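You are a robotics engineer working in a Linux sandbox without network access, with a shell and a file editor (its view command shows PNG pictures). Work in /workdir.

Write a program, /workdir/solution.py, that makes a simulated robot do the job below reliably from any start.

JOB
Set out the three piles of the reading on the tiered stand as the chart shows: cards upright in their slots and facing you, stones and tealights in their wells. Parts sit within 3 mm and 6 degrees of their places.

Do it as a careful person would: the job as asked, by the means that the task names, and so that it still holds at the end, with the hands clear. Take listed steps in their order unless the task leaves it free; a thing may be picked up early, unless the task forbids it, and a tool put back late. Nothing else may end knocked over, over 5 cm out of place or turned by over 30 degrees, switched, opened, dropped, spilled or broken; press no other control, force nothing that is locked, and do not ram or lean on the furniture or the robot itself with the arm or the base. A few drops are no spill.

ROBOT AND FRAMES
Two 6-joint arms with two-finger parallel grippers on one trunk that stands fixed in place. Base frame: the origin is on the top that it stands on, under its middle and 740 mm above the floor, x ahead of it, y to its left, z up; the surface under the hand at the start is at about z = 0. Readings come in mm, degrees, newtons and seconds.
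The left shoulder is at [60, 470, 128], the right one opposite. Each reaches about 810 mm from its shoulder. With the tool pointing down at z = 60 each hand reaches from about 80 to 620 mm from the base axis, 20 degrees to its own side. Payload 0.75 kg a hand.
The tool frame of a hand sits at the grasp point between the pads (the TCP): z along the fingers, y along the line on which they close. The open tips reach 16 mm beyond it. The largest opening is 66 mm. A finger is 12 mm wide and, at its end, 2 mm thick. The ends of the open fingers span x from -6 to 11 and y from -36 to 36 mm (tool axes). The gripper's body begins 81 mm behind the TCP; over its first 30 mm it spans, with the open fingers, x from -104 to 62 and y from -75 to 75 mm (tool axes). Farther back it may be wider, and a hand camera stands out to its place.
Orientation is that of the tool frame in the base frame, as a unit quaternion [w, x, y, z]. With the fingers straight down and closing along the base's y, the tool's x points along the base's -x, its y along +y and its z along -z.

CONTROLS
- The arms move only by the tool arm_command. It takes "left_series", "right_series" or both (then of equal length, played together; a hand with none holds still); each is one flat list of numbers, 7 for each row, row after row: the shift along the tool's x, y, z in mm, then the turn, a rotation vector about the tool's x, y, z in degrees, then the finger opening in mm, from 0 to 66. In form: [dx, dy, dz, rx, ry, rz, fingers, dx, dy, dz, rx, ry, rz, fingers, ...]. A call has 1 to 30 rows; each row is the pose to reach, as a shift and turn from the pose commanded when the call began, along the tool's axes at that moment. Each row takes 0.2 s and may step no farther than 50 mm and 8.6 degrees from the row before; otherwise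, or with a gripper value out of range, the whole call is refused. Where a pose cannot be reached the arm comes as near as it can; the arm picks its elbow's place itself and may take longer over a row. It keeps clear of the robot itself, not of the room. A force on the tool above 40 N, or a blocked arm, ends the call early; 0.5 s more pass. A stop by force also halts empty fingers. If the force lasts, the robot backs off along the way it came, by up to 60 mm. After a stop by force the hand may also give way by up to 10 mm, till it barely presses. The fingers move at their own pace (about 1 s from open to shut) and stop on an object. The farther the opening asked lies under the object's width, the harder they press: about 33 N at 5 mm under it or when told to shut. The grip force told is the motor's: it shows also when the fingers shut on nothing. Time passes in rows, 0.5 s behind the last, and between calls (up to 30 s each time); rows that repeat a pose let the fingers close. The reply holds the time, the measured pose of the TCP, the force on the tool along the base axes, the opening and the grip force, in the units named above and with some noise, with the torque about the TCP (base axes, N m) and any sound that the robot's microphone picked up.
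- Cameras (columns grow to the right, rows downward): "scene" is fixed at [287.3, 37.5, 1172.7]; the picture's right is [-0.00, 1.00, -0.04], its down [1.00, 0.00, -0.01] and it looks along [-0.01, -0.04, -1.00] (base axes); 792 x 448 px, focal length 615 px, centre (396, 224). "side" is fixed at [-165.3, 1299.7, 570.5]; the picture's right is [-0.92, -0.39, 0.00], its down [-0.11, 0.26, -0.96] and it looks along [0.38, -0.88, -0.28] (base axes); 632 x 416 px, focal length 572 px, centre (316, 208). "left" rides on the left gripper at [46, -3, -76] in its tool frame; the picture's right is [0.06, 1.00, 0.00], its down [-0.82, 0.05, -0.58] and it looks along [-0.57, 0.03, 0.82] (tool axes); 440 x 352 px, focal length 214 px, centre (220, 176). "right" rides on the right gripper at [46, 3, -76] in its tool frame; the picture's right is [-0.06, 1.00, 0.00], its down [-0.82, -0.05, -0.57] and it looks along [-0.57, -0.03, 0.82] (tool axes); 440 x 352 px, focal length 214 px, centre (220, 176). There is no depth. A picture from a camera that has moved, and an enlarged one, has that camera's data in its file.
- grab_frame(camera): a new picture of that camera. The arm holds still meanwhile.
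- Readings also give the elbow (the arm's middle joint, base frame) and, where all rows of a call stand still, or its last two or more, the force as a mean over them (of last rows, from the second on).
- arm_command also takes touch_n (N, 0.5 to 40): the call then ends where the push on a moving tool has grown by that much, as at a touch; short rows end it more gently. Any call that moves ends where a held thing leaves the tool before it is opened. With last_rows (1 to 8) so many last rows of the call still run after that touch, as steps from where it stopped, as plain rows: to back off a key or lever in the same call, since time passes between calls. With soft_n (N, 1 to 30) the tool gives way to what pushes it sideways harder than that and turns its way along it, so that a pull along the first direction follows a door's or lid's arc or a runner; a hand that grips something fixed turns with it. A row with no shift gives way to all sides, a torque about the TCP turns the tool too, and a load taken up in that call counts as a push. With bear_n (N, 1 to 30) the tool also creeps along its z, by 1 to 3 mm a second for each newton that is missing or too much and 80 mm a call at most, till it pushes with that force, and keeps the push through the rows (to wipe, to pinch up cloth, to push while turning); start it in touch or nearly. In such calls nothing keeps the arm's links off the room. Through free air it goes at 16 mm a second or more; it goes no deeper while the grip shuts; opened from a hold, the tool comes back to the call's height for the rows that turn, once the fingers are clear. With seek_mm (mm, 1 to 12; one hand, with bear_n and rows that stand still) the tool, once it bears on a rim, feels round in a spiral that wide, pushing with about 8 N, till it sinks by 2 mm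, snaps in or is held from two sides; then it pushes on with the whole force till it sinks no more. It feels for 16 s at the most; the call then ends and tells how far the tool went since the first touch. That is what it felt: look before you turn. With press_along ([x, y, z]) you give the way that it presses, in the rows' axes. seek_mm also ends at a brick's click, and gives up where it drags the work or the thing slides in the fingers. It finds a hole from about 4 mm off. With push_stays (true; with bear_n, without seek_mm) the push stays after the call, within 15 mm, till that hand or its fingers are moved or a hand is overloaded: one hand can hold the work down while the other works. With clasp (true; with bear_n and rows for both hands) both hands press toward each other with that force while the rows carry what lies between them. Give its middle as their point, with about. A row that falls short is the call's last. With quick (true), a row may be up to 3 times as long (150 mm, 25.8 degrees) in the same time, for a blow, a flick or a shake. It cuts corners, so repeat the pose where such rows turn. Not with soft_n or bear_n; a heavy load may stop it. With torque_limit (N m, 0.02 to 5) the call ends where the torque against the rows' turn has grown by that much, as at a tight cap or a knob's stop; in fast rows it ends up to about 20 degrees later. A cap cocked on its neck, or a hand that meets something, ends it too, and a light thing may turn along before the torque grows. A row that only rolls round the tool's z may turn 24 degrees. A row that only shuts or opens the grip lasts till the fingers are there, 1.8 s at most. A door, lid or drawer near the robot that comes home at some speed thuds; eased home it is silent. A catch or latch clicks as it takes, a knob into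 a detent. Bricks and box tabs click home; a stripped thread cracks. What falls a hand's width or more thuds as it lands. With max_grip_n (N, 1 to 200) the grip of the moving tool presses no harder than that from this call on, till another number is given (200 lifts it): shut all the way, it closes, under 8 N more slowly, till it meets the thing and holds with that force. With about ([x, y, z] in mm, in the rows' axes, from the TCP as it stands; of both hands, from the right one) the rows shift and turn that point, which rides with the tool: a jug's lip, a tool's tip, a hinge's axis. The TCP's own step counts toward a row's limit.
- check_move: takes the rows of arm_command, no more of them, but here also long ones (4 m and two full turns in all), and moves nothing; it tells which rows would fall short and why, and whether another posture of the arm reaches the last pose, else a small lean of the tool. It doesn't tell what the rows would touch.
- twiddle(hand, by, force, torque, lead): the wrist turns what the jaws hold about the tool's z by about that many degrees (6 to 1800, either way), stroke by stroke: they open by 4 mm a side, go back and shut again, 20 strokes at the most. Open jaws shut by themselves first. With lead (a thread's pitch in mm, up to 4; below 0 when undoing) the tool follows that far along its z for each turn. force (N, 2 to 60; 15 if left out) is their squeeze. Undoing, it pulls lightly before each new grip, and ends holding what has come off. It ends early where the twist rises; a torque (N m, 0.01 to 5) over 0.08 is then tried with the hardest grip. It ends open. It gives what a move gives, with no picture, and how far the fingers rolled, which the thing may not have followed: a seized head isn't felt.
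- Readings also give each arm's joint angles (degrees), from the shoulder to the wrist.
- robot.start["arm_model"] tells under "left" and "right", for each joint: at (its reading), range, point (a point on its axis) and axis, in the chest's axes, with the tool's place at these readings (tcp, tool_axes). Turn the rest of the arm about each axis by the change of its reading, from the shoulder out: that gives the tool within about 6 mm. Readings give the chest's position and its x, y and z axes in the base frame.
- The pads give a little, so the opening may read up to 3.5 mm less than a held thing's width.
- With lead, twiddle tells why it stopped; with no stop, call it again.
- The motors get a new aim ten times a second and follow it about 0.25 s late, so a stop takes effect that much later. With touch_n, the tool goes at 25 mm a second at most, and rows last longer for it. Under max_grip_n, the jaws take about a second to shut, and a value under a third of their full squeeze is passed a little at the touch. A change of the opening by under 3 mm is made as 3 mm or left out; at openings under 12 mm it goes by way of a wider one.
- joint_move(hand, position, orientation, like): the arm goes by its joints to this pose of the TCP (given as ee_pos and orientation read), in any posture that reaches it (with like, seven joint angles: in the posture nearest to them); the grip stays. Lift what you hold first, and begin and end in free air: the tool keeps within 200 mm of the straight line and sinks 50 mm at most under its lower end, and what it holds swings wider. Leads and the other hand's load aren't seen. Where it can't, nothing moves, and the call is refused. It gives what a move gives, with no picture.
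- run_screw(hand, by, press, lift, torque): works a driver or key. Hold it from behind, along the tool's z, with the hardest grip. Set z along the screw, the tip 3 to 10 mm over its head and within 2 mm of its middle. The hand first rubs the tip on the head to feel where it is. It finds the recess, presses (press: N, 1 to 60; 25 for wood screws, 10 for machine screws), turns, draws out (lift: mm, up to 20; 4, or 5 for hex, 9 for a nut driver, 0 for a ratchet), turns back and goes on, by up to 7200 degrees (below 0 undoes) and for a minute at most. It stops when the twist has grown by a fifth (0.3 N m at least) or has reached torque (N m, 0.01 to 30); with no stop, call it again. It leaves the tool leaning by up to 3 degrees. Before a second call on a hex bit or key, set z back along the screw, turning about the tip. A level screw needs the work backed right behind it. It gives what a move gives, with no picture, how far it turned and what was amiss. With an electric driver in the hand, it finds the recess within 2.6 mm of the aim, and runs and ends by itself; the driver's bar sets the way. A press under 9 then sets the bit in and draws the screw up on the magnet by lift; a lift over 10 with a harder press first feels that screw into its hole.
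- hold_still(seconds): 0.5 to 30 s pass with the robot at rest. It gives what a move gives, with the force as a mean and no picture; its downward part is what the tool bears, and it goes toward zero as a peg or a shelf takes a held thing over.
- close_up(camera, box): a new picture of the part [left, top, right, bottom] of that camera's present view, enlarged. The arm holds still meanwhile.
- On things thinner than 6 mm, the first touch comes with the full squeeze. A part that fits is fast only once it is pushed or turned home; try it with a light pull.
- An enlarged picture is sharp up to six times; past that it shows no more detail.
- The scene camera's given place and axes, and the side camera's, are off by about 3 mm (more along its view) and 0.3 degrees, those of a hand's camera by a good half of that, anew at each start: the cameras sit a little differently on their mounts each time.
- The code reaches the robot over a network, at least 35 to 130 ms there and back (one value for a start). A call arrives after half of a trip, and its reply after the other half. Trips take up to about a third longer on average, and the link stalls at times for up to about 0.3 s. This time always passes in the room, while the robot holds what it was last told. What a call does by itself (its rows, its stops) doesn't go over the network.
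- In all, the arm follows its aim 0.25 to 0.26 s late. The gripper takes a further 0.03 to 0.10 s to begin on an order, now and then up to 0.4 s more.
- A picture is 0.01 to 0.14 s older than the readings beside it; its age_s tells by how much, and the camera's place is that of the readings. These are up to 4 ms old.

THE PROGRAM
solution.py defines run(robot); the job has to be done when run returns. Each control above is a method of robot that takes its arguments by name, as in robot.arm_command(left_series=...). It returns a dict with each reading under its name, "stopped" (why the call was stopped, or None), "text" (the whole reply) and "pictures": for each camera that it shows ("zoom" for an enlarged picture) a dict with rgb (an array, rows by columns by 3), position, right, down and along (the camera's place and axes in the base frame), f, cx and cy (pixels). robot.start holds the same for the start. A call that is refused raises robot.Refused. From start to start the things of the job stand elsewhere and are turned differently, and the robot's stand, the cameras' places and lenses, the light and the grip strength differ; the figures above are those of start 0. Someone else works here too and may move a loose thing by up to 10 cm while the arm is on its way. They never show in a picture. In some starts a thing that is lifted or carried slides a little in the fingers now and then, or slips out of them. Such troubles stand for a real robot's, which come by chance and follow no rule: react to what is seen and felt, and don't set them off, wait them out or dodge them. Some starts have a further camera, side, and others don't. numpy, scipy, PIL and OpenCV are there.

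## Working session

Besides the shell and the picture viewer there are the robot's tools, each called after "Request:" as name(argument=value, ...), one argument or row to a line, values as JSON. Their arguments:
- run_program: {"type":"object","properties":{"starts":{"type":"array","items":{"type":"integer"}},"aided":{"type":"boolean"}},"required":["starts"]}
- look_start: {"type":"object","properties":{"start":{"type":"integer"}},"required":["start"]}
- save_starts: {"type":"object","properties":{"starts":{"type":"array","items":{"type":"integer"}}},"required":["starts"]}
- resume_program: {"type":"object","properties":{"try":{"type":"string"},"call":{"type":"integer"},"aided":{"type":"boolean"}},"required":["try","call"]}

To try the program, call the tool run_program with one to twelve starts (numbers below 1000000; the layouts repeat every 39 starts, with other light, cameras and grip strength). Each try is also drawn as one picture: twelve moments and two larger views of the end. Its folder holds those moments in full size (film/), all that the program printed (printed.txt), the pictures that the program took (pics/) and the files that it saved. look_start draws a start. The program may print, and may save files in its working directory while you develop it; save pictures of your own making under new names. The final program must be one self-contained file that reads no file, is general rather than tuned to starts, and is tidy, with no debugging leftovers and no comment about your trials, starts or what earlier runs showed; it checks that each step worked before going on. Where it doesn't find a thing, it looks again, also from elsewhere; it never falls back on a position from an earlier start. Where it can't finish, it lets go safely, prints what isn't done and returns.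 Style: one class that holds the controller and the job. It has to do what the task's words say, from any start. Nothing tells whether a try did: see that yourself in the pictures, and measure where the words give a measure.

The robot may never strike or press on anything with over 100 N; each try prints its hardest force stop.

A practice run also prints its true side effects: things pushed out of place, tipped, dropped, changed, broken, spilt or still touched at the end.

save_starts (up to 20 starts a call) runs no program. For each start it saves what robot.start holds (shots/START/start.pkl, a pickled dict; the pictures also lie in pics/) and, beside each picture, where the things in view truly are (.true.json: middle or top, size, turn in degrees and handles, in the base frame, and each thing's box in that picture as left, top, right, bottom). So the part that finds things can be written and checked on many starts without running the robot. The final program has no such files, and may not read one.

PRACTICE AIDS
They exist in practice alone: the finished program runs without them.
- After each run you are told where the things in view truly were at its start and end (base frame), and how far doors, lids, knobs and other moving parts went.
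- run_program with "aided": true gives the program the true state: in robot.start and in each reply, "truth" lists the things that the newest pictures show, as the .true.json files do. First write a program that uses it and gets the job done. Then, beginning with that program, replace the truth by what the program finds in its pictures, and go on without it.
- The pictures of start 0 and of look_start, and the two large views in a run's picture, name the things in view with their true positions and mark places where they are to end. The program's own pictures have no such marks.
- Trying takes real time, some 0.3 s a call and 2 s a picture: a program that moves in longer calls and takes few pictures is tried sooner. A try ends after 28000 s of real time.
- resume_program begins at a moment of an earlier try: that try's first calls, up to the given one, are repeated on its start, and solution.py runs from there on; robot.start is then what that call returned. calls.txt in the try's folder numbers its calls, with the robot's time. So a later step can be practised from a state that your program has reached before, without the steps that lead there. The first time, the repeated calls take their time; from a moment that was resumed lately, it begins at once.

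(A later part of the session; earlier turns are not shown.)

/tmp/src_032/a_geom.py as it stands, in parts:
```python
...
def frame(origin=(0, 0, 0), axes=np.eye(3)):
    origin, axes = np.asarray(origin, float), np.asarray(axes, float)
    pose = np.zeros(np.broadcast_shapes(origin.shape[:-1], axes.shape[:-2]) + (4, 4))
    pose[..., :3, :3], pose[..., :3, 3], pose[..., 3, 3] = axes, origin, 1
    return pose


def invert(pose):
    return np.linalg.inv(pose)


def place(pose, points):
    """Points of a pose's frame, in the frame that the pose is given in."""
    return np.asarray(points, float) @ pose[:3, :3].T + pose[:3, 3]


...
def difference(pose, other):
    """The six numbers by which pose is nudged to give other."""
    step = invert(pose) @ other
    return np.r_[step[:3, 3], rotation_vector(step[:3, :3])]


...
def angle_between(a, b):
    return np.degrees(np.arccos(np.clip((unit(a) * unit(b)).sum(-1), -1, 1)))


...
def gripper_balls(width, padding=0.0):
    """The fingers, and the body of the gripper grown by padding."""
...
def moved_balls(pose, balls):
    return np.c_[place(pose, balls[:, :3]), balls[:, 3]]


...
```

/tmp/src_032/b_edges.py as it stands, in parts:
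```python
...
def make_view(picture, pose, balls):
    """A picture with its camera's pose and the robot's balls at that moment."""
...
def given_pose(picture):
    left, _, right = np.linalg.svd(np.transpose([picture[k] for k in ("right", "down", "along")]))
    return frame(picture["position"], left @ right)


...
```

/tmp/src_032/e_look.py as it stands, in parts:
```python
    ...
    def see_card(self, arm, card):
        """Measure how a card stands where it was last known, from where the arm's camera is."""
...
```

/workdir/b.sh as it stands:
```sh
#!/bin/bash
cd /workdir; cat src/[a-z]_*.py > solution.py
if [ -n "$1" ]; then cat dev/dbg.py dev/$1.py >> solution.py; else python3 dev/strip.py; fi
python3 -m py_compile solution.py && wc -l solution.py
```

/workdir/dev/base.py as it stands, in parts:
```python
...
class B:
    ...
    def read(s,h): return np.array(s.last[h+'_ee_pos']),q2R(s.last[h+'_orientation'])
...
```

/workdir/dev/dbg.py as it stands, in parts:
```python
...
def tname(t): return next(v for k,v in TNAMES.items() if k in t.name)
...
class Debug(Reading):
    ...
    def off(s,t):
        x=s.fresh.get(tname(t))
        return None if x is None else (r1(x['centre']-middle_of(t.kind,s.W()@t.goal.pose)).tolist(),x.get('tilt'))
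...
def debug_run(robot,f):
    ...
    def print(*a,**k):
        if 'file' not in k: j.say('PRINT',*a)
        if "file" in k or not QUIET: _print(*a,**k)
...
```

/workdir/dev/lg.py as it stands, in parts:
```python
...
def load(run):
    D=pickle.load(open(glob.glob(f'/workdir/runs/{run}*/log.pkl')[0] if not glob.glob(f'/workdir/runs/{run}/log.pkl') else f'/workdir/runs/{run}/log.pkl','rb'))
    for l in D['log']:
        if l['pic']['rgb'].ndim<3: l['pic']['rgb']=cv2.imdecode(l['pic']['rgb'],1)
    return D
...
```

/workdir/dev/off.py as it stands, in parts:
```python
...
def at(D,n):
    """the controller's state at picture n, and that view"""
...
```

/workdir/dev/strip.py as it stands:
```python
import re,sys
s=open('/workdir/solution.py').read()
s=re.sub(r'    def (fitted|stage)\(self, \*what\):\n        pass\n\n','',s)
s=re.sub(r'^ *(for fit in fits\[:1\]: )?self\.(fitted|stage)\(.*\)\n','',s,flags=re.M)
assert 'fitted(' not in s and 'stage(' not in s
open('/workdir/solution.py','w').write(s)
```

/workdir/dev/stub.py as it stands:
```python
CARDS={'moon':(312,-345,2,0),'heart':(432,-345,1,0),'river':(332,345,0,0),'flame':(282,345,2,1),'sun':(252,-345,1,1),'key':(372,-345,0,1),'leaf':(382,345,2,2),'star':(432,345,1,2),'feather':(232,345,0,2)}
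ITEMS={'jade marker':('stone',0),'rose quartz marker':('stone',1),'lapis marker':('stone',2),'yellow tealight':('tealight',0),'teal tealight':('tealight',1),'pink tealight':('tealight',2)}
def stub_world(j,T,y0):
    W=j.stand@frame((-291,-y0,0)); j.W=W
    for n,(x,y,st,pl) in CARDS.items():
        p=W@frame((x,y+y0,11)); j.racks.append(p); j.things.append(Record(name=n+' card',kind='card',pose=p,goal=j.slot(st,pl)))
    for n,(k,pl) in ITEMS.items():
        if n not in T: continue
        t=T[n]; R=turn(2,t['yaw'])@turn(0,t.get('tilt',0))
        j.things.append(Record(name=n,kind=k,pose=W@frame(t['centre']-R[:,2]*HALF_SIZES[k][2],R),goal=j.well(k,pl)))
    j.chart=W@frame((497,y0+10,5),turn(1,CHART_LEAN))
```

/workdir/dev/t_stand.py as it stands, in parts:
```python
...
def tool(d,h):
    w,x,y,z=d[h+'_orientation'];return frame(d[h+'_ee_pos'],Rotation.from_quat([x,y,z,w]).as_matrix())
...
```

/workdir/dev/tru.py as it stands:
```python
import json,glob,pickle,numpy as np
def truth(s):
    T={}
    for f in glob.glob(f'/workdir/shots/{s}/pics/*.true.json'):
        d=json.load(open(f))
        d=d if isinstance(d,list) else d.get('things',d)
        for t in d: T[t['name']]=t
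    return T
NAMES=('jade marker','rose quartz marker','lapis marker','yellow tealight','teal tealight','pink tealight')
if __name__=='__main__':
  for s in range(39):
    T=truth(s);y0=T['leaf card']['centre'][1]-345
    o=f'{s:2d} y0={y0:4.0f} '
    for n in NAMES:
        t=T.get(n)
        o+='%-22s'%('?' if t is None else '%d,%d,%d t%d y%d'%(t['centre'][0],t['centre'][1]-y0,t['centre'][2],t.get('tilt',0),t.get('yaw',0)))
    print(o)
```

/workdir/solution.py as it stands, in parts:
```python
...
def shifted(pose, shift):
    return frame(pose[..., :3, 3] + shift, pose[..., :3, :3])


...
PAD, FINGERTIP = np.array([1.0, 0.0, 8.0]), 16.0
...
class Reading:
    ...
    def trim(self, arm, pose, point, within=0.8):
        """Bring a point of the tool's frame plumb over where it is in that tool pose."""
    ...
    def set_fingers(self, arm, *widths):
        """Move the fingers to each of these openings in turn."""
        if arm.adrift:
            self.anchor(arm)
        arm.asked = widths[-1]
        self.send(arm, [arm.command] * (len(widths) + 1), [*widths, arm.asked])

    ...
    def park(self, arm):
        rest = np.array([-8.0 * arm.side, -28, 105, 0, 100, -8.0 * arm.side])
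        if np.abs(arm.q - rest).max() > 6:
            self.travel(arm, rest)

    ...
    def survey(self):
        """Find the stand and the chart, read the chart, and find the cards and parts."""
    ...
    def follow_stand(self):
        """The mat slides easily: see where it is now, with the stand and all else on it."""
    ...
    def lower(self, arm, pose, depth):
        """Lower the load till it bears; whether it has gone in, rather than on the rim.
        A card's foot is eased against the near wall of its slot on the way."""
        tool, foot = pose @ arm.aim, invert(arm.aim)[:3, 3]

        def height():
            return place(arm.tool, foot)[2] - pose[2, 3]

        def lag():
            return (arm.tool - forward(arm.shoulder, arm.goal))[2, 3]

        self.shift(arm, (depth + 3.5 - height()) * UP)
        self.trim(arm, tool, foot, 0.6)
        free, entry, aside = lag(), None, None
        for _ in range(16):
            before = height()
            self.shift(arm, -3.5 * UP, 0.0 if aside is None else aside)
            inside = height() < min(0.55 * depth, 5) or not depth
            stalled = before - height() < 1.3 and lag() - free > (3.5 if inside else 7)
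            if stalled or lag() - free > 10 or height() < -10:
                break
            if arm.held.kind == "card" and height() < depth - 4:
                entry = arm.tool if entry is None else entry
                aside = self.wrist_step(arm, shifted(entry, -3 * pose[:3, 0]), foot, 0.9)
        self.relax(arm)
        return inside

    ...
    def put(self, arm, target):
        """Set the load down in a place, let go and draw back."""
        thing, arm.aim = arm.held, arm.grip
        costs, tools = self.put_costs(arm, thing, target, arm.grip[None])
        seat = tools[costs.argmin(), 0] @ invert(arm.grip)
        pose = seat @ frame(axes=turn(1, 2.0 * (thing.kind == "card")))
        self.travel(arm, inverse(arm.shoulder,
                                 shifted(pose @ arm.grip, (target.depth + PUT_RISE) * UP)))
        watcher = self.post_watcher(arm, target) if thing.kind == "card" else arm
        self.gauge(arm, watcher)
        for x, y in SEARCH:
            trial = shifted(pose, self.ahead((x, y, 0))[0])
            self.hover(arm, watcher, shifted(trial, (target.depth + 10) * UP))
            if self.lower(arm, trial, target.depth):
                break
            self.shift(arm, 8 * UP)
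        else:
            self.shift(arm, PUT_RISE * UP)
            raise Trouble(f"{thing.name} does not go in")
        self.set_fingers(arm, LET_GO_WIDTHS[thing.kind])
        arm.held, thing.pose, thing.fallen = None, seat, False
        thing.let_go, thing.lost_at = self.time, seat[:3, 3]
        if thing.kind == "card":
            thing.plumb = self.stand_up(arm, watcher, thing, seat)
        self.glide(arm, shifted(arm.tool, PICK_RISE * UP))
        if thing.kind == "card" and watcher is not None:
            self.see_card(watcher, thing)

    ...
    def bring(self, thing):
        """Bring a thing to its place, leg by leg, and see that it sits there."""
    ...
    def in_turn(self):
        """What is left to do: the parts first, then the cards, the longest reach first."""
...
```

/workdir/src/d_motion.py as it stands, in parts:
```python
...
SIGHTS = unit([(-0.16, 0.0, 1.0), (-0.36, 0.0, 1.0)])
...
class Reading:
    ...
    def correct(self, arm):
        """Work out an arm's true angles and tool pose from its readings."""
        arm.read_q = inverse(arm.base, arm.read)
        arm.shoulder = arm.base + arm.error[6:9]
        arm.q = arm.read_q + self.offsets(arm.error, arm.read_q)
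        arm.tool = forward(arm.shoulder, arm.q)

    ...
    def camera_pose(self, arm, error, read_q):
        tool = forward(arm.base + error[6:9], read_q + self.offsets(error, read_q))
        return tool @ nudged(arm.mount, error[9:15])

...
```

```bash
cd /workdir; grep -l "near the robot" runs/*/notes.txt runs/*/printed.txt 2>/dev/null; grep -h "REPLY.*near the robot" runs/*/notes.txt | cut -c1-330
python3 - <<'E'
import re,glob
import numpy as np
# after a toss that is not accepted: the watcher's lean, the close look's tilt and x, truth
for f in sorted(glob.glob('runs/03[13]_*/notes.txt')):
    L=open(f).read().split('\n'); out=[]
    for i,l in enumerate(L):
        m=re.search(r'toss .* lean (\S+) true \(\[(\S+), .*\], (\d+)\)',l)
        if m and float(m.group(1))<=-0.35:
            fits=[x for x in L[i+1:i+12] if 'fit card' in x]
            t=[re.search(r'(left|right) \d+ \S+ err \[ ?(\S+) .* tilt (\S+)',x) for x in fits[:4]]
            t=[x for x in t if x]
            if len(t)>=4: out.append(f"{m.group(1)}>{t[3].group(3)}")
    print(f.split('/')[1],' '.join(out))
E
```

```text
runs/032_start1001/printed.txt
031_start105 -0.8>0.8/1 -0.9>1.0/1 -2.4>2.3/3 -0.9>0.6/1 -0.7>0.7/1 -0.6>0.5/1
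031_start108 -1.5>2.2/2 -0.6>0.7/1 -0.4>0.6/1 -0.7>0.5/1 -0.6>0.4/1
031_start112 
031_start78 -0.8>0.8/1
031_start81 -0.8>1.1/1
031_start83 -0.4>0.3/1 -0.9>0.6/1
031_start90 -1.1>1.2/1 -0.9>0.5/1
031_start91 -3.4>3.1/3 -2.6>2.4/3 -3.0>2.8/3 -0.9>0.6/1
031_start93 -0.9>1.3/1 -0.7>0.7/1
031_start94 -1.6>1.5/1 -2.2>2.3/2 -0.9>0.5/1 -2.7>2.7/3 -1.8>1.6/2 -0.5>0.4/0
031_start96 -1.0>1.2/1 -0.6>0.6/1 -0.7>1.2/1 -3.1>3.0/3 -0.4>1.0/0 -3.1>3.2/3
031_start98 -1.1>1.3/1 -2.1>2.3/2 -0.9>1.4/1 -0.6>1.0/1
033_start1001 -0.6>0.6/0 -1.5>1.5/1 -0.7>1.2/1 -0.5>0.8/1
033_start1002 -0.5>0.4/1 -1.0>1.0/1
033_start1007 -1.3>1.4/2 -1.0>0.6/1 -0.9>0.6/1 -1.0>0.7/1 -0.9>0.5/1 -0.4>0.4/1 -0.8>0.5/1 -1.4>1.2/1
033_start1008 -0.8>0.9/1 -0.4>0.8/1 -0.6>1.1/1 -0.8>0.9/1
```

```bash
cd /workdir; cat > dev/t61.py <<'E'
exec(open('/workdir/dev/off.py').read())
import json,os
from PIL import Image
run,dbg=sys.argv[1],sys.argv[2]
D=load(dbg); j,v=at(D,len(D['log'])-1)
T={int(l.split()[0]):float(l.split()[1]) for l in open(f'/workdir/runs/{run}/calls.txt')}
cards=[t for t in j.things if t.kind=='card']; out=[]
for p in sorted(glob.glob(f'/workdir/runs/{run}/pics/*_[lr]*.png'),key=lambda p:int(os.path.basename(p).split('_')[0])):
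    n=int(os.path.basename(p).split('_')[0]); cam=os.path.basename(p).split('_')[1][:-4]
    if n<int(sys.argv[3]): continue
    m=json.load(open(p[:-3]+'json')); pic=dict(m); pic['rgb']=np.array(Image.open(p).convert('RGB'))
    arm=j.arms[cam=='right']; arm.read=given_pose(pic)@invert(arm.mount); j.correct(arm)
    v=make_view(pic,j.camera_pose(arm,arm.error,arm.read_q),moved_balls(arm.tool,gripper_balls(66.))); v.camera=cam
    def aim(c):
        d=place(invert(v.pose@frame()),place(c.goal.pose,(0,0,100))); d=place(invert(arm.tool),place(c.goal.pose,(0,0,100)))-arm.mount[:3,3]
        return min(angle_between(d,s) for s in SIGHTS)
    card=min(cards,key=aim); card.pose=card.goal.pose.copy(); j.look=lambda a:v; j.see_card(arm,card)
    r=difference(card.goal.pose,card.pose); card.pose=card.goal.pose.copy()
    if card.exact and abs(r[2])<4: out.append(f"{T.get(n,0):.0f}{cam[0]}:{tname(card)[:4]}{r[4]:+.1f}")
print(' '.join(out))
E
python3 dev/t61.py 032_start1007 033_start1007 500; echo; python3 dev/t61.py 032_start1008 033_start1008 500
```

```text
838r:moon+0.4 895r:star-0.9 897r:star-0.9 900r:star-0.4 912l:leaf+0.6 945l:leaf+0.5 947l:leaf+0.5 983r:feat-0.4 986r:feat-0.4 988l:hear+0.4 1081r:flam-0.5 1083r:flam-0.4 1086r:feat-0.6 1132l:flam-0.6 1135l:flam-0.6 1170l:sun +0.4 1171l:sun +0.2 1174l:key -0.6 1274r:key -0.6 1276r:key -0.8 1280l:sun +0.7 1392r:key -0.7 1394r:key -0.9 1398l:sun +0.8 1428r:key -2.6 1430r:key -2.5 1432l:sun +0.7 1687r:key -1.2 1690r:key -1.3 1693l:sun +5.7 1830r:key -0.9 1835r:key -0.9 1842l:moon+0.5 2007r:rive+0.6 2012r:rive+0.5 2060l:moon+0.4 2062r:leaf+0.2 2064l:moon+0.8 2067r:star+0.4 2070r:feat-4.4 2074l:flam-3.7 2076l:sun +5.3 2081l:rive+0.5 2083l:flam-3.8 2086l:flam-3.7 2119l:flam+0.6 2242l:sun +5.4 2246r:sun +5.4 2310l:flam+0.2 2319l:flam+0.4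 2340l:flam+0.3 2361l:flam+0.3 2362l:flam+0.3 2366r:sun +0.5 2378l:sun +0.2 2459l:sun +0.1 2462l:sun +0.0 2497r:feat-4.4 2498r:feat-4.4 0l:star+0.3 0l:feat-0.2 0l:feat-0.1 0l:moon+0.5 0r:leaf+0.3 0l:moon+0.7 0r:star+0.5 0l:hear+0.5 0l:flam+0.4 0l:sun +0.3 0l:key +0.3 0r:star+0.5

871r:feat+0.3 872r:feat+0.2 880l:hear+0.1 935r:flam-1.0 937r:flam-1.1 939l:flam-1.1 987r:flam-1.1 988r:flam-1.1 991l:flam-1.2 1043r:flam-0.8 1044r:flam-1.0 1047r:feat-0.1 1061l:flam-0.9 1096l:flam+4.0 1098l:flam+4.1 1102l:sun -0.9 1150r:sun +0.3 1152r:sun +0.2 1154r:leaf+0.1 1166l:sun +0.2 1180l:sun +0.2 1182l:sun +0.2 1184l:key -3.8 1287r:key -1.2 1288r:key -1.3 1293l:sun +0.1 1410r:key -0.7 1413r:key -0.9 1416l:sun +0.1 1469r:key -0.9 1471r:key -1.0 1474l:sun +0.2 1514r:key -1.0 1516r:key -0.9 1520l:sun +0.0 1660r:key +0.2 1662r:key +0.1 1664l:moon+0.2 1740r:hear+0.5 1741l:rive-1.3 1904r:hear+0.5 1940l:moon+0.1 1944r:leaf-0.2 1946l:hear+0.1 1950r:star+0.1 1953r:feat+0.2 1956l:flam+5.1 1958l:sun +0.1 1965l:rive+0.2 1967l:flam+5.0 1969l:flam+5.0 2014r:flam-1.0 2017l:flam-1.0 2066r:flam-1.4 2070l:flam-1.4 2121r:flam-1.4 2124r:flam-1.5 2127l:flam-1.6 2173r:flam-0.9 2177l:flam-0.8 2254r:flam-0.3 2259l:flam-0.5 2307r:flam-1.2 2359l:moon+0.1 2368r:leaf-0.2 2373l:hear+0.0 2381r:star-0.1 2385r:feat+0.2 2392l:sun +0.1 2395l:key +0.0 2402l:rive+0.1 2405l:flam-1.1 0r:flam-0.8 0l:moon+0.1 0r:leaf-0.3 0l:hear+0.1 0r:star-0.1 0r:feat+0.2 0l:sun +0.1 0l:key +0.0 0l:rive+0.1 0l:flam-0.6
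```

```bash
cd /workdir; cat > dev/t62.py <<'E'
import re,glob,sys
import numpy as np
rows=[]
for f in sorted(sum((glob.glob(f'/workdir/runs/{p}_*/notes.txt') for p in sys.argv[1:]),[])):
    cur=None
    for l in open(f):
        m=re.search(r'== plan (\w+) card (left|right) \S+ (goal|\(.stop).* z \[(\S+), (\S+), (\S+)\]',l)
        if m: cur=dict(run=f.split('/')[3],card=m.group(1),arm=m.group(2),goal=m.group(3)=='goal',zy=float(m.group(5)),toss=[])
        m=re.search(r'seated (.*) \[(.*)\] pad (\S+)',l)
        if m and cur is not None:
            cur['downs']=[tuple(map(float,x.split('/'))) for x in m.group(1).split()]; cur['d']=list(map(float,m.group(2).split())); cur['pad']=float(m.group(3))
        m=re.search(r'toss (\S+) tip (\S+) w \S+ lean (\S+) true \(\[(\S+), (\S+),.*\], (\d+)\)',l)
        if m and cur is not None: cur['toss'].append(tuple(map(float,m.groups())))
        if 'off true' in l and cur is not None:
            if cur['toss'] and 'd' in cur: rows.append(cur)
            cur=None
rows=[r for r in rows if r['goal']]
for r in rows: r['lean']=r['toss'][-1][2]; r['ok']=-0.35<r['lean']<0.9; r['tip']=r['toss'][0][1]
def by(name,key):
    g={}
    for r in rows: g.setdefault(key(r),[]).append(r)
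    print(name,' | '.join(f"{k}: {np.mean([r['ok'] for r in v]):.2f}({len(v)})" for k,v in sorted(g.items())))
print(len(rows),np.mean([r['ok'] for r in rows]))
by('card',lambda r:r['card']); by('arm',lambda r:r['arm']); by('tilt',lambda r:(r['arm'][0],round(abs(r['zy']),1)))
by('tip',lambda r:round(r['tip']*2)/2); by('pad',lambda r:round(r['pad'])); by('footx',lambda r:round(r['d'][0])); by('footy',lambda r:round(r['d'][1]/1.5)*1.5)
by('pad-tip',lambda r:round(r['pad']-r['tip'])); by('roll',lambda r:round(r['d'][3]*2)/2); by('lean held',lambda r:round(r['d'][4]*3)/3); by('n toss',lambda r:len(r['toss'])); by('press',lambda r:round(r['downs'][-1][1]/2)*2); by('ndown',lambda r:min(len(r['downs']),12))
by('run',lambda r:r['run'][9:])
print(np.histogram([r['lean'] for r in rows],[-6,-4,-3,-2,-1.5,-1,-.75,-.55,-.35,-.15,.05,.25,.45,.65,.9,2,6]))
E
python3 dev/t62.py 025 026 027 028 029 030 031 033; ls dev; cat dev/exp6.py dev/exp7.py dev/full.py
```

```text
522 0.7241379310344828
card feather: 0.66(61) | flame: 0.66(64) | heart: 0.73(63) | key: 0.65(57) | leaf: 0.78(58) | moon: 0.70(64) | river: 0.85(48) | star: 0.74(58) | sun: 0.80(49)
arm left: 0.65(272) | right: 0.80(250)
tilt ('l', 0.0): 0.77(74) | ('l', 0.2): 0.55(29) | ('l', 0.3): 0.71(14) | ('l', 0.5): 0.62(76) | ('l', 0.6): 0.69(35) | ('l', 0.8): 0.55(44) | ('r', 0.0): 0.96(68) | ('r', 0.2): 0.76(58) | ('r', 0.3): 0.70(37) | ('r', 0.5): 0.61(18) | ('r', 0.6): 0.75(36) | ('r', 0.7): 1.00(1) | ('r', 0.8): 0.81(32)
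tip -5.5: 1.00(1) | -5.0: 0.00(1) | -4.5: 0.94(16) | -4.0: 0.64(59) | -3.5: 0.66(116) | -3.0: 0.69(136) | -2.5: 0.77(124) | -2.0: 0.83(48) | -1.5: 0.83(12) | -1.0: 0.89(9)
pad -83: 1.00(1) | -81: 1.00(1) | -79: 0.00(2) | -54: 0.00(1) | -41: 1.00(1) | -39: 1.00(3) | -38: 0.50(2) | -37: 1.00(1) | 1: 1.00(1) | 2: 0.96(23) | 3: 0.82(84) | 4: 0.78(230) | 5: 0.64(110) | 6: 0.42(52) | 7: 0.33(6) | 8: 1.00(1) | 9: 1.00(1) | 50: 1.00(1) | 86: 1.00(1)
footx -88: 1.00(1) | -86: 1.00(1) | -84: 0.00(1) | -83: 0.00(1) | -59: 0.00(1) | -46: 1.00(1) | -44: 1.00(3) | -43: 0.00(1) | -42: 1.00(1) | -41: 1.00(1) | -4: 1.00(3) | -3: 0.90(21) | -2: 0.80(91) | -1: 0.77(187) | 0: 0.67(163) | 1: 0.44(34) | 2: 0.43(7) | 3: 1.00(1) | 4: 1.00(1) | 45: 1.00(1) | 82: 1.00(1)
footy -232.5: 1.00(2) | -225.0: 0.00(1) | -118.5: 1.00(1) | -117.0: 1.00(1) | -4.5: 0.25(4) | -3.0: 0.70(56) | -1.5: 0.73(103) | 0.0: 0.69(141) | 1.5: 0.75(153) | 3.0: 0.79(48) | 4.5: 1.00(7) | 6.0: 0.00(2) | 115.5: 1.00(1) | 117.0: 1.00(1) | 226.5: 1.00(1)
pad-tip -81: 1.00(1) | -78: 1.00(1) | -76: 0.00(2) | -50: 0.00(1) | -39: 1.00(1) | -36: 1.00(2) | -35: 1.00(2) | -34: 0.00(1) | -33: 1.00(1) | 3: 1.00(1) | 4: 1.00(5) | 5: 0.93(30) | 6: 0.82(117) | 7: 0.74(149) | 8: 0.70(138) | 9: 0.46(48) | 10: 0.38(16) | 11: 0.75(4) | 53: 1.00(1) | 90: 1.00(1)
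roll -1.5: 0.75(4) | -1.0: 0.64(56) | -0.5: 0.65(133) | 0.0: 0.73(102) | 0.5: 0.81(150) | 1.0: 0.72(65) | 1.5: 0.80(10) | 2.0: 0.50(2)
lean held 1.3333333333333333: 0.42(12) | 1.6666666666666667: 0.84(49) | 2.0: 0.75(164) | 2.3333333333333335: 0.75(168) | 2.6666666666666665: 0.66(111) | 3.0: 0.56(18)
n toss 1: 0.72(511) | 2: 0.75(4) | 3: 0.83(6) | 4: 1.00(1)
press 0: 1.00(2) | 2: 1.00(1) | 4: 0.77(179) | 6: 0.72(242) | 8: 0.70(79) | 10: 0.46(13) | 12: 0.33(6)
ndown 5: 0.20(5) | 6: 0.72(78) | 7: 0.78(237) | 8: 0.68(87) | 9: 0.82(11) | 10: 0.70(10) | 11: 0.67(18) | 12: 0.66(76)
run 1: 0.62(8) | 10: 0.63(27) | 1001: 0.82(11) | 1002: 0.82(11) | 1007: 0.53(17) | 1008: 0.71(14) | 105: 0.60(15) | 108: 0.73(15) | 11: 0.80(15) | 112: 1.00(10) | 13: 1.00(6) | 14: 0.78(23) | 17: 0.62(8) | 19: 0.67(24) | 2: 0.69(29) | 20: 1.00(3) | 21: 0.71(7) | 22: 0.79(19) | 25: 0.70(10) | 26: 0.88(17) | 28: 0.88(8) | 30: 0.82(11) | 31: 0.67(30) | 33: 0.67(27) | 36: 0.67(6) | 38: 0.64(14) | 5: 0.80(5) | 6: 0.59(17) | 78: 0.89(9) | 8: 0.86(7) | 81: 0.90(10) | 83: 0.82(11) | 90: 0.83(12) | 91: 0.69(13) | 93: 0.82(11) | 94: 0.60(15) | 96: 0.57(14) | 98: 0.69(13)
(array([  0,  10,   9,  10,  18,  35,  28,  34,  23,  31,  95, 131,  81,
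        17,   0,   0]), array([-6.  , -4.  , -3.  , -2.  , -1.5 , -1.  , -0.75, -0.55, -0.35,
       -0.15,  0.05,  0.25,  0.45,  0.65,  0.9 ,  2.  ,  6.  ]))
an.py
an2.py
arm.py
ba.py
ba0.py
ba2.py
base.py
cards.py
chart.py
chart2.py
col.py
dbg.py
e1.py
e2.py
e3.py
e4.py
e5.py
e6.py
ed.py
exp1.py
exp2.py
exp3.py
exp4.py
exp5.py
exp6.py
exp7.py
faces.pkl
fallen.pkl
fallen_fit0.pkl
fallen_fit19.pkl
fit.py
full.py
grip.py
keep.pkl
kin.py
lg.py
mont.py
mount.py
n.sh
off.py
p.sh
p1.py
rect.py
servo.py
sight.pkl
sight2.pkl
st.py
strip.py
stub.py
surv.py
survey.py
t10.py
t11.py
t12.py
t13.py
t14.py
t15.py
t16.py
t17.py
t18.py
t19.py
t2.py
t20.py
t21.py
t22.pkl
t22.py
t23.py
t24.py
t25.pkl
t25.py
t26.py
t27.py
t28.py
t29.py
t3.py
t30.py
t31.py
t32.py
t33.py
t34.py
t35.py
t36.py
t37.py
t38.py
t39.py
t4.py
t40.py
t41.py
t42.py
t43.py
t44.py
t45.py
t46.py
t47.py
t48.py
t48b.py
t49.py
t49b.py
t5.py
t50.py
t51.py
t52.py
t53.py
t54.py
t55.py
t56.py
t57.py
t6.py
t60.py
t61.py
t62.py
t7.py
t8.py
t9.py
t_chart.py
t_stand.py
tru.py
w.sh
walls.py
def install_drops(j,rng):
    """j.drop=True makes the next plain carry lose its load somewhere on the way"""
    send=j.send; j.drop=False; j.lifted=False
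    def send2(arm,poses,widths=None):
        if j.drop and arm.held is not None and widths is None and len(poses)>9 and j.lifted:
            k=int(rng.integers(1,len(poses))); j.drop=False
            poses=poses[:k+2]; w=[0.0]*(k-1)+[14.0]*3
            try: send(arm,poses,w[:len(poses)])
            except Trouble: pass
            j.set_fingers(arm,0.0) if not arm.adrift else None
            for e in j.arms: j.assume_command(e); e.adrift=True
            j.say('== DROPPED at',r1(arm.tool[:3,3]))
            raise Trouble("dropped on purpose")
        return send(arm,poses,widths)
    j.send=send2; pk=j.pick
    def pick(*a):
        j.lifted=False; pk(*a); j.lifted=True
    j.pick=pick
PARTS,DROPS,CARDS,LIMIT=True,4,6,2200
def exp(j):
    j.limit=LIMIT
    rng=np.random.default_rng(int(abs(j.robot.start['left_ee_pos'][0])*10))
    j.survey(); install_drops(j,rng)
    if PARTS:
        for t in j.in_turn():
            if t.kind!='card': j.bring(t)
    cards=[t for t in j.in_turn() if t.kind=='card']
    cards=[cards[i] for i in sorted(rng.choice(9,CARDS,replace=False))]
    drops=set(rng.choice(CARDS,DROPS,replace=False))
    for n,c in enumerate(cards):
        j.drop=n in drops; j.bring(c)
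        if n in drops: j.say('== RESULT',tname(c),c.done); _print('RESULT',tname(c),c.done)
    for a in j.arms: j.park(a)
def run(robot):
    debug_run(robot,exp)
def install_drops(j,rng):
    """j.drop=True makes the next plain carry lose its load somewhere on the way"""
    send=j.send; j.drop=False; j.lifted=False
    def send2(arm,poses,widths=None):
        if j.drop and arm.held is not None and widths is None and len(poses)>9 and j.lifted:
            k=int(rng.integers(1,len(poses))); j.drop=False
            poses=poses[:k+2]; w=[0.0]*(k-1)+[14.0]*3
            try: send(arm,poses,w[:len(poses)])
            except Trouble: pass
            j.set_fingers(arm,0.0) if not arm.adrift else None
            for e in j.arms: j.assume_command(e); e.adrift=True
            j.say('== DROPPED at',r1(arm.tool[:3,3]))
            raise Trouble("dropped on purpose")
        return send(arm,poses,widths)
    j.send=send2; pk=j.pick
    def pick(*a):
        j.lifted=False; pk(*a); j.lifted=True
    j.pick=pick

def exp(j):
    j.limit=3300
    rng=np.random.default_rng(int(abs(j.robot.start['left_ee_pos'][0])*10)+5)
    install_drops(j,rng); bring=j.bring; n=[0]; drops={int(rng.integers(0,6)),*(6+rng.choice(9,2,replace=False)).tolist()}
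    def bring2(t):
        j.drop=n[0] in drops; d=j.drop; n[0]+=1; bring(t)
        if d: j.say('== RESULT',tname(t),t.done)
    j.bring=bring2; j.lay_out(); _print('left',[tname(t) for t in j.in_turn()])
def run(robot):
    debug_run(robot,exp)
def run(robot): debug_run(robot,lambda j:j.lay_out())
```

```bash
cd /workdir; cat > dev/exp8.py <<'E'
def exp(j):
    j.limit=2300
    rng=np.random.default_rng(int(abs(j.robot.start['left_ee_pos'][0])*10)+8)
    j.P=dict(aside=3,lean=2,tip=-2.8)
    out=open('trials.txt','w')
    def lean(w,card,seat):
        if w is None: return 99
        j.see_card(w,card); return round(difference(seat,card.pose)[4],2) if card.exact else 99
    def toss(arm,w,card,seat,at):
        tip=np.array([1.0,0.0,FINGERTIP]); off=place(invert(seat)@arm.tool,tip)[0]
        j.trim(arm,shifted(arm.tool,(at-off)*seat[:3,0]),tip,0.6)
        r=dict(off=round(off,2),tip=round(place(invert(seat)@arm.tool,tip)[0],2),leans=[lean(w,card,seat)])
        for width in (12.0,9.5,7.0,4.5):
            if r['leans'][-1]<0.9: break
            j.set_fingers(arm,width,18.0); r['leans'].append(lean(w,card,seat))
        r['true']=j.off(card); return r
    def stand_up(arm,w,card,seat):
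        d=difference(seat,j.seated); rec=dict(j.P,card=tname(card),arm=arm.name,zy=round(arm.tool[1,2],2),d=np.round(d,2).tolist(),back=lean(w,card,seat),tb=j.off(card))
        rec['t']=[toss(arm,w,card,seat,j.P['tip'])]
        for _ in range(2):
            if not rec['t'][-1]['leans'][-1]<-0.35: break
            tip=np.array([1.0,0.0,FINGERTIP]); off=place(invert(seat)@arm.tool,tip)[0]
            j.trim(arm,shifted(arm.tool,(4.5-off)*seat[:3,0]),tip,0.6)
            j.set_fingers(arm,5.0,18.0); b=lean(w,card,seat)
            rec['t'].append(dict(toss(arm,w,card,seat,j.P['tip']),back=b))
        s=j.stand; j.follow_stand(); rec['mat']=np.round(difference(s,j.stand)[[0,1,5]],2).tolist()
        print(repr(rec).replace('np.float64',''),file=out,flush=True); return True
    j.stand_up=stand_up
    stage=j.stage
    def stage2(what,arm,*a):
        if what=='seated': j.seated=arm.tool@invert(arm.aim)
        stage(what,arm,*a)
    j.stage=stage2
    j.survey()
    cards=[t for t in j.in_turn() if t.kind=='card' and ('pile 2' in t.name or 'low' in t.name)]
    def draw(): j.P=dict(aside=float(rng.choice([3,5])),lean=float(rng.choice([1.2,2,2.8])),tip=float(rng.choice([0.2,-1.3,-2.8])))
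    for c in cards: draw(); j.bring(c)
    wc=j.way_costs
    while j.t<2100:
        c=cards[rng.integers(len(cards))]; draw(); fav=j.arms[rng.integers(2)]
        j.way_costs=lambda arm,*a:wc(arm,*a)+0.8*(arm is not fav)
        c.plumb=False; j.bring(c)
    for a in j.arms: j.park(a)
def run(robot):
    debug_run(robot,exp)
E
./b.sh exp8 && sed -i 's/shifted(entry, -3 \* pose/shifted(entry, -self.P["aside"] * pose/; s/turn(1, 2.0 \* (thing.kind == "card"))/turn(1, self.P["lean"] * (thing.kind == "card"))/' solution.py && grep -n 'self.P\[' solution.py
```

```text
2633 solution.py
2295:                aside = self.wrist_step(arm, shifted(entry, -self.P["aside"] * pose[:3, 0]), foot, 0.9)
2322:        pose = seat @ frame(axes=turn(1, self.P["lean"] * (thing.kind == "card")))
```

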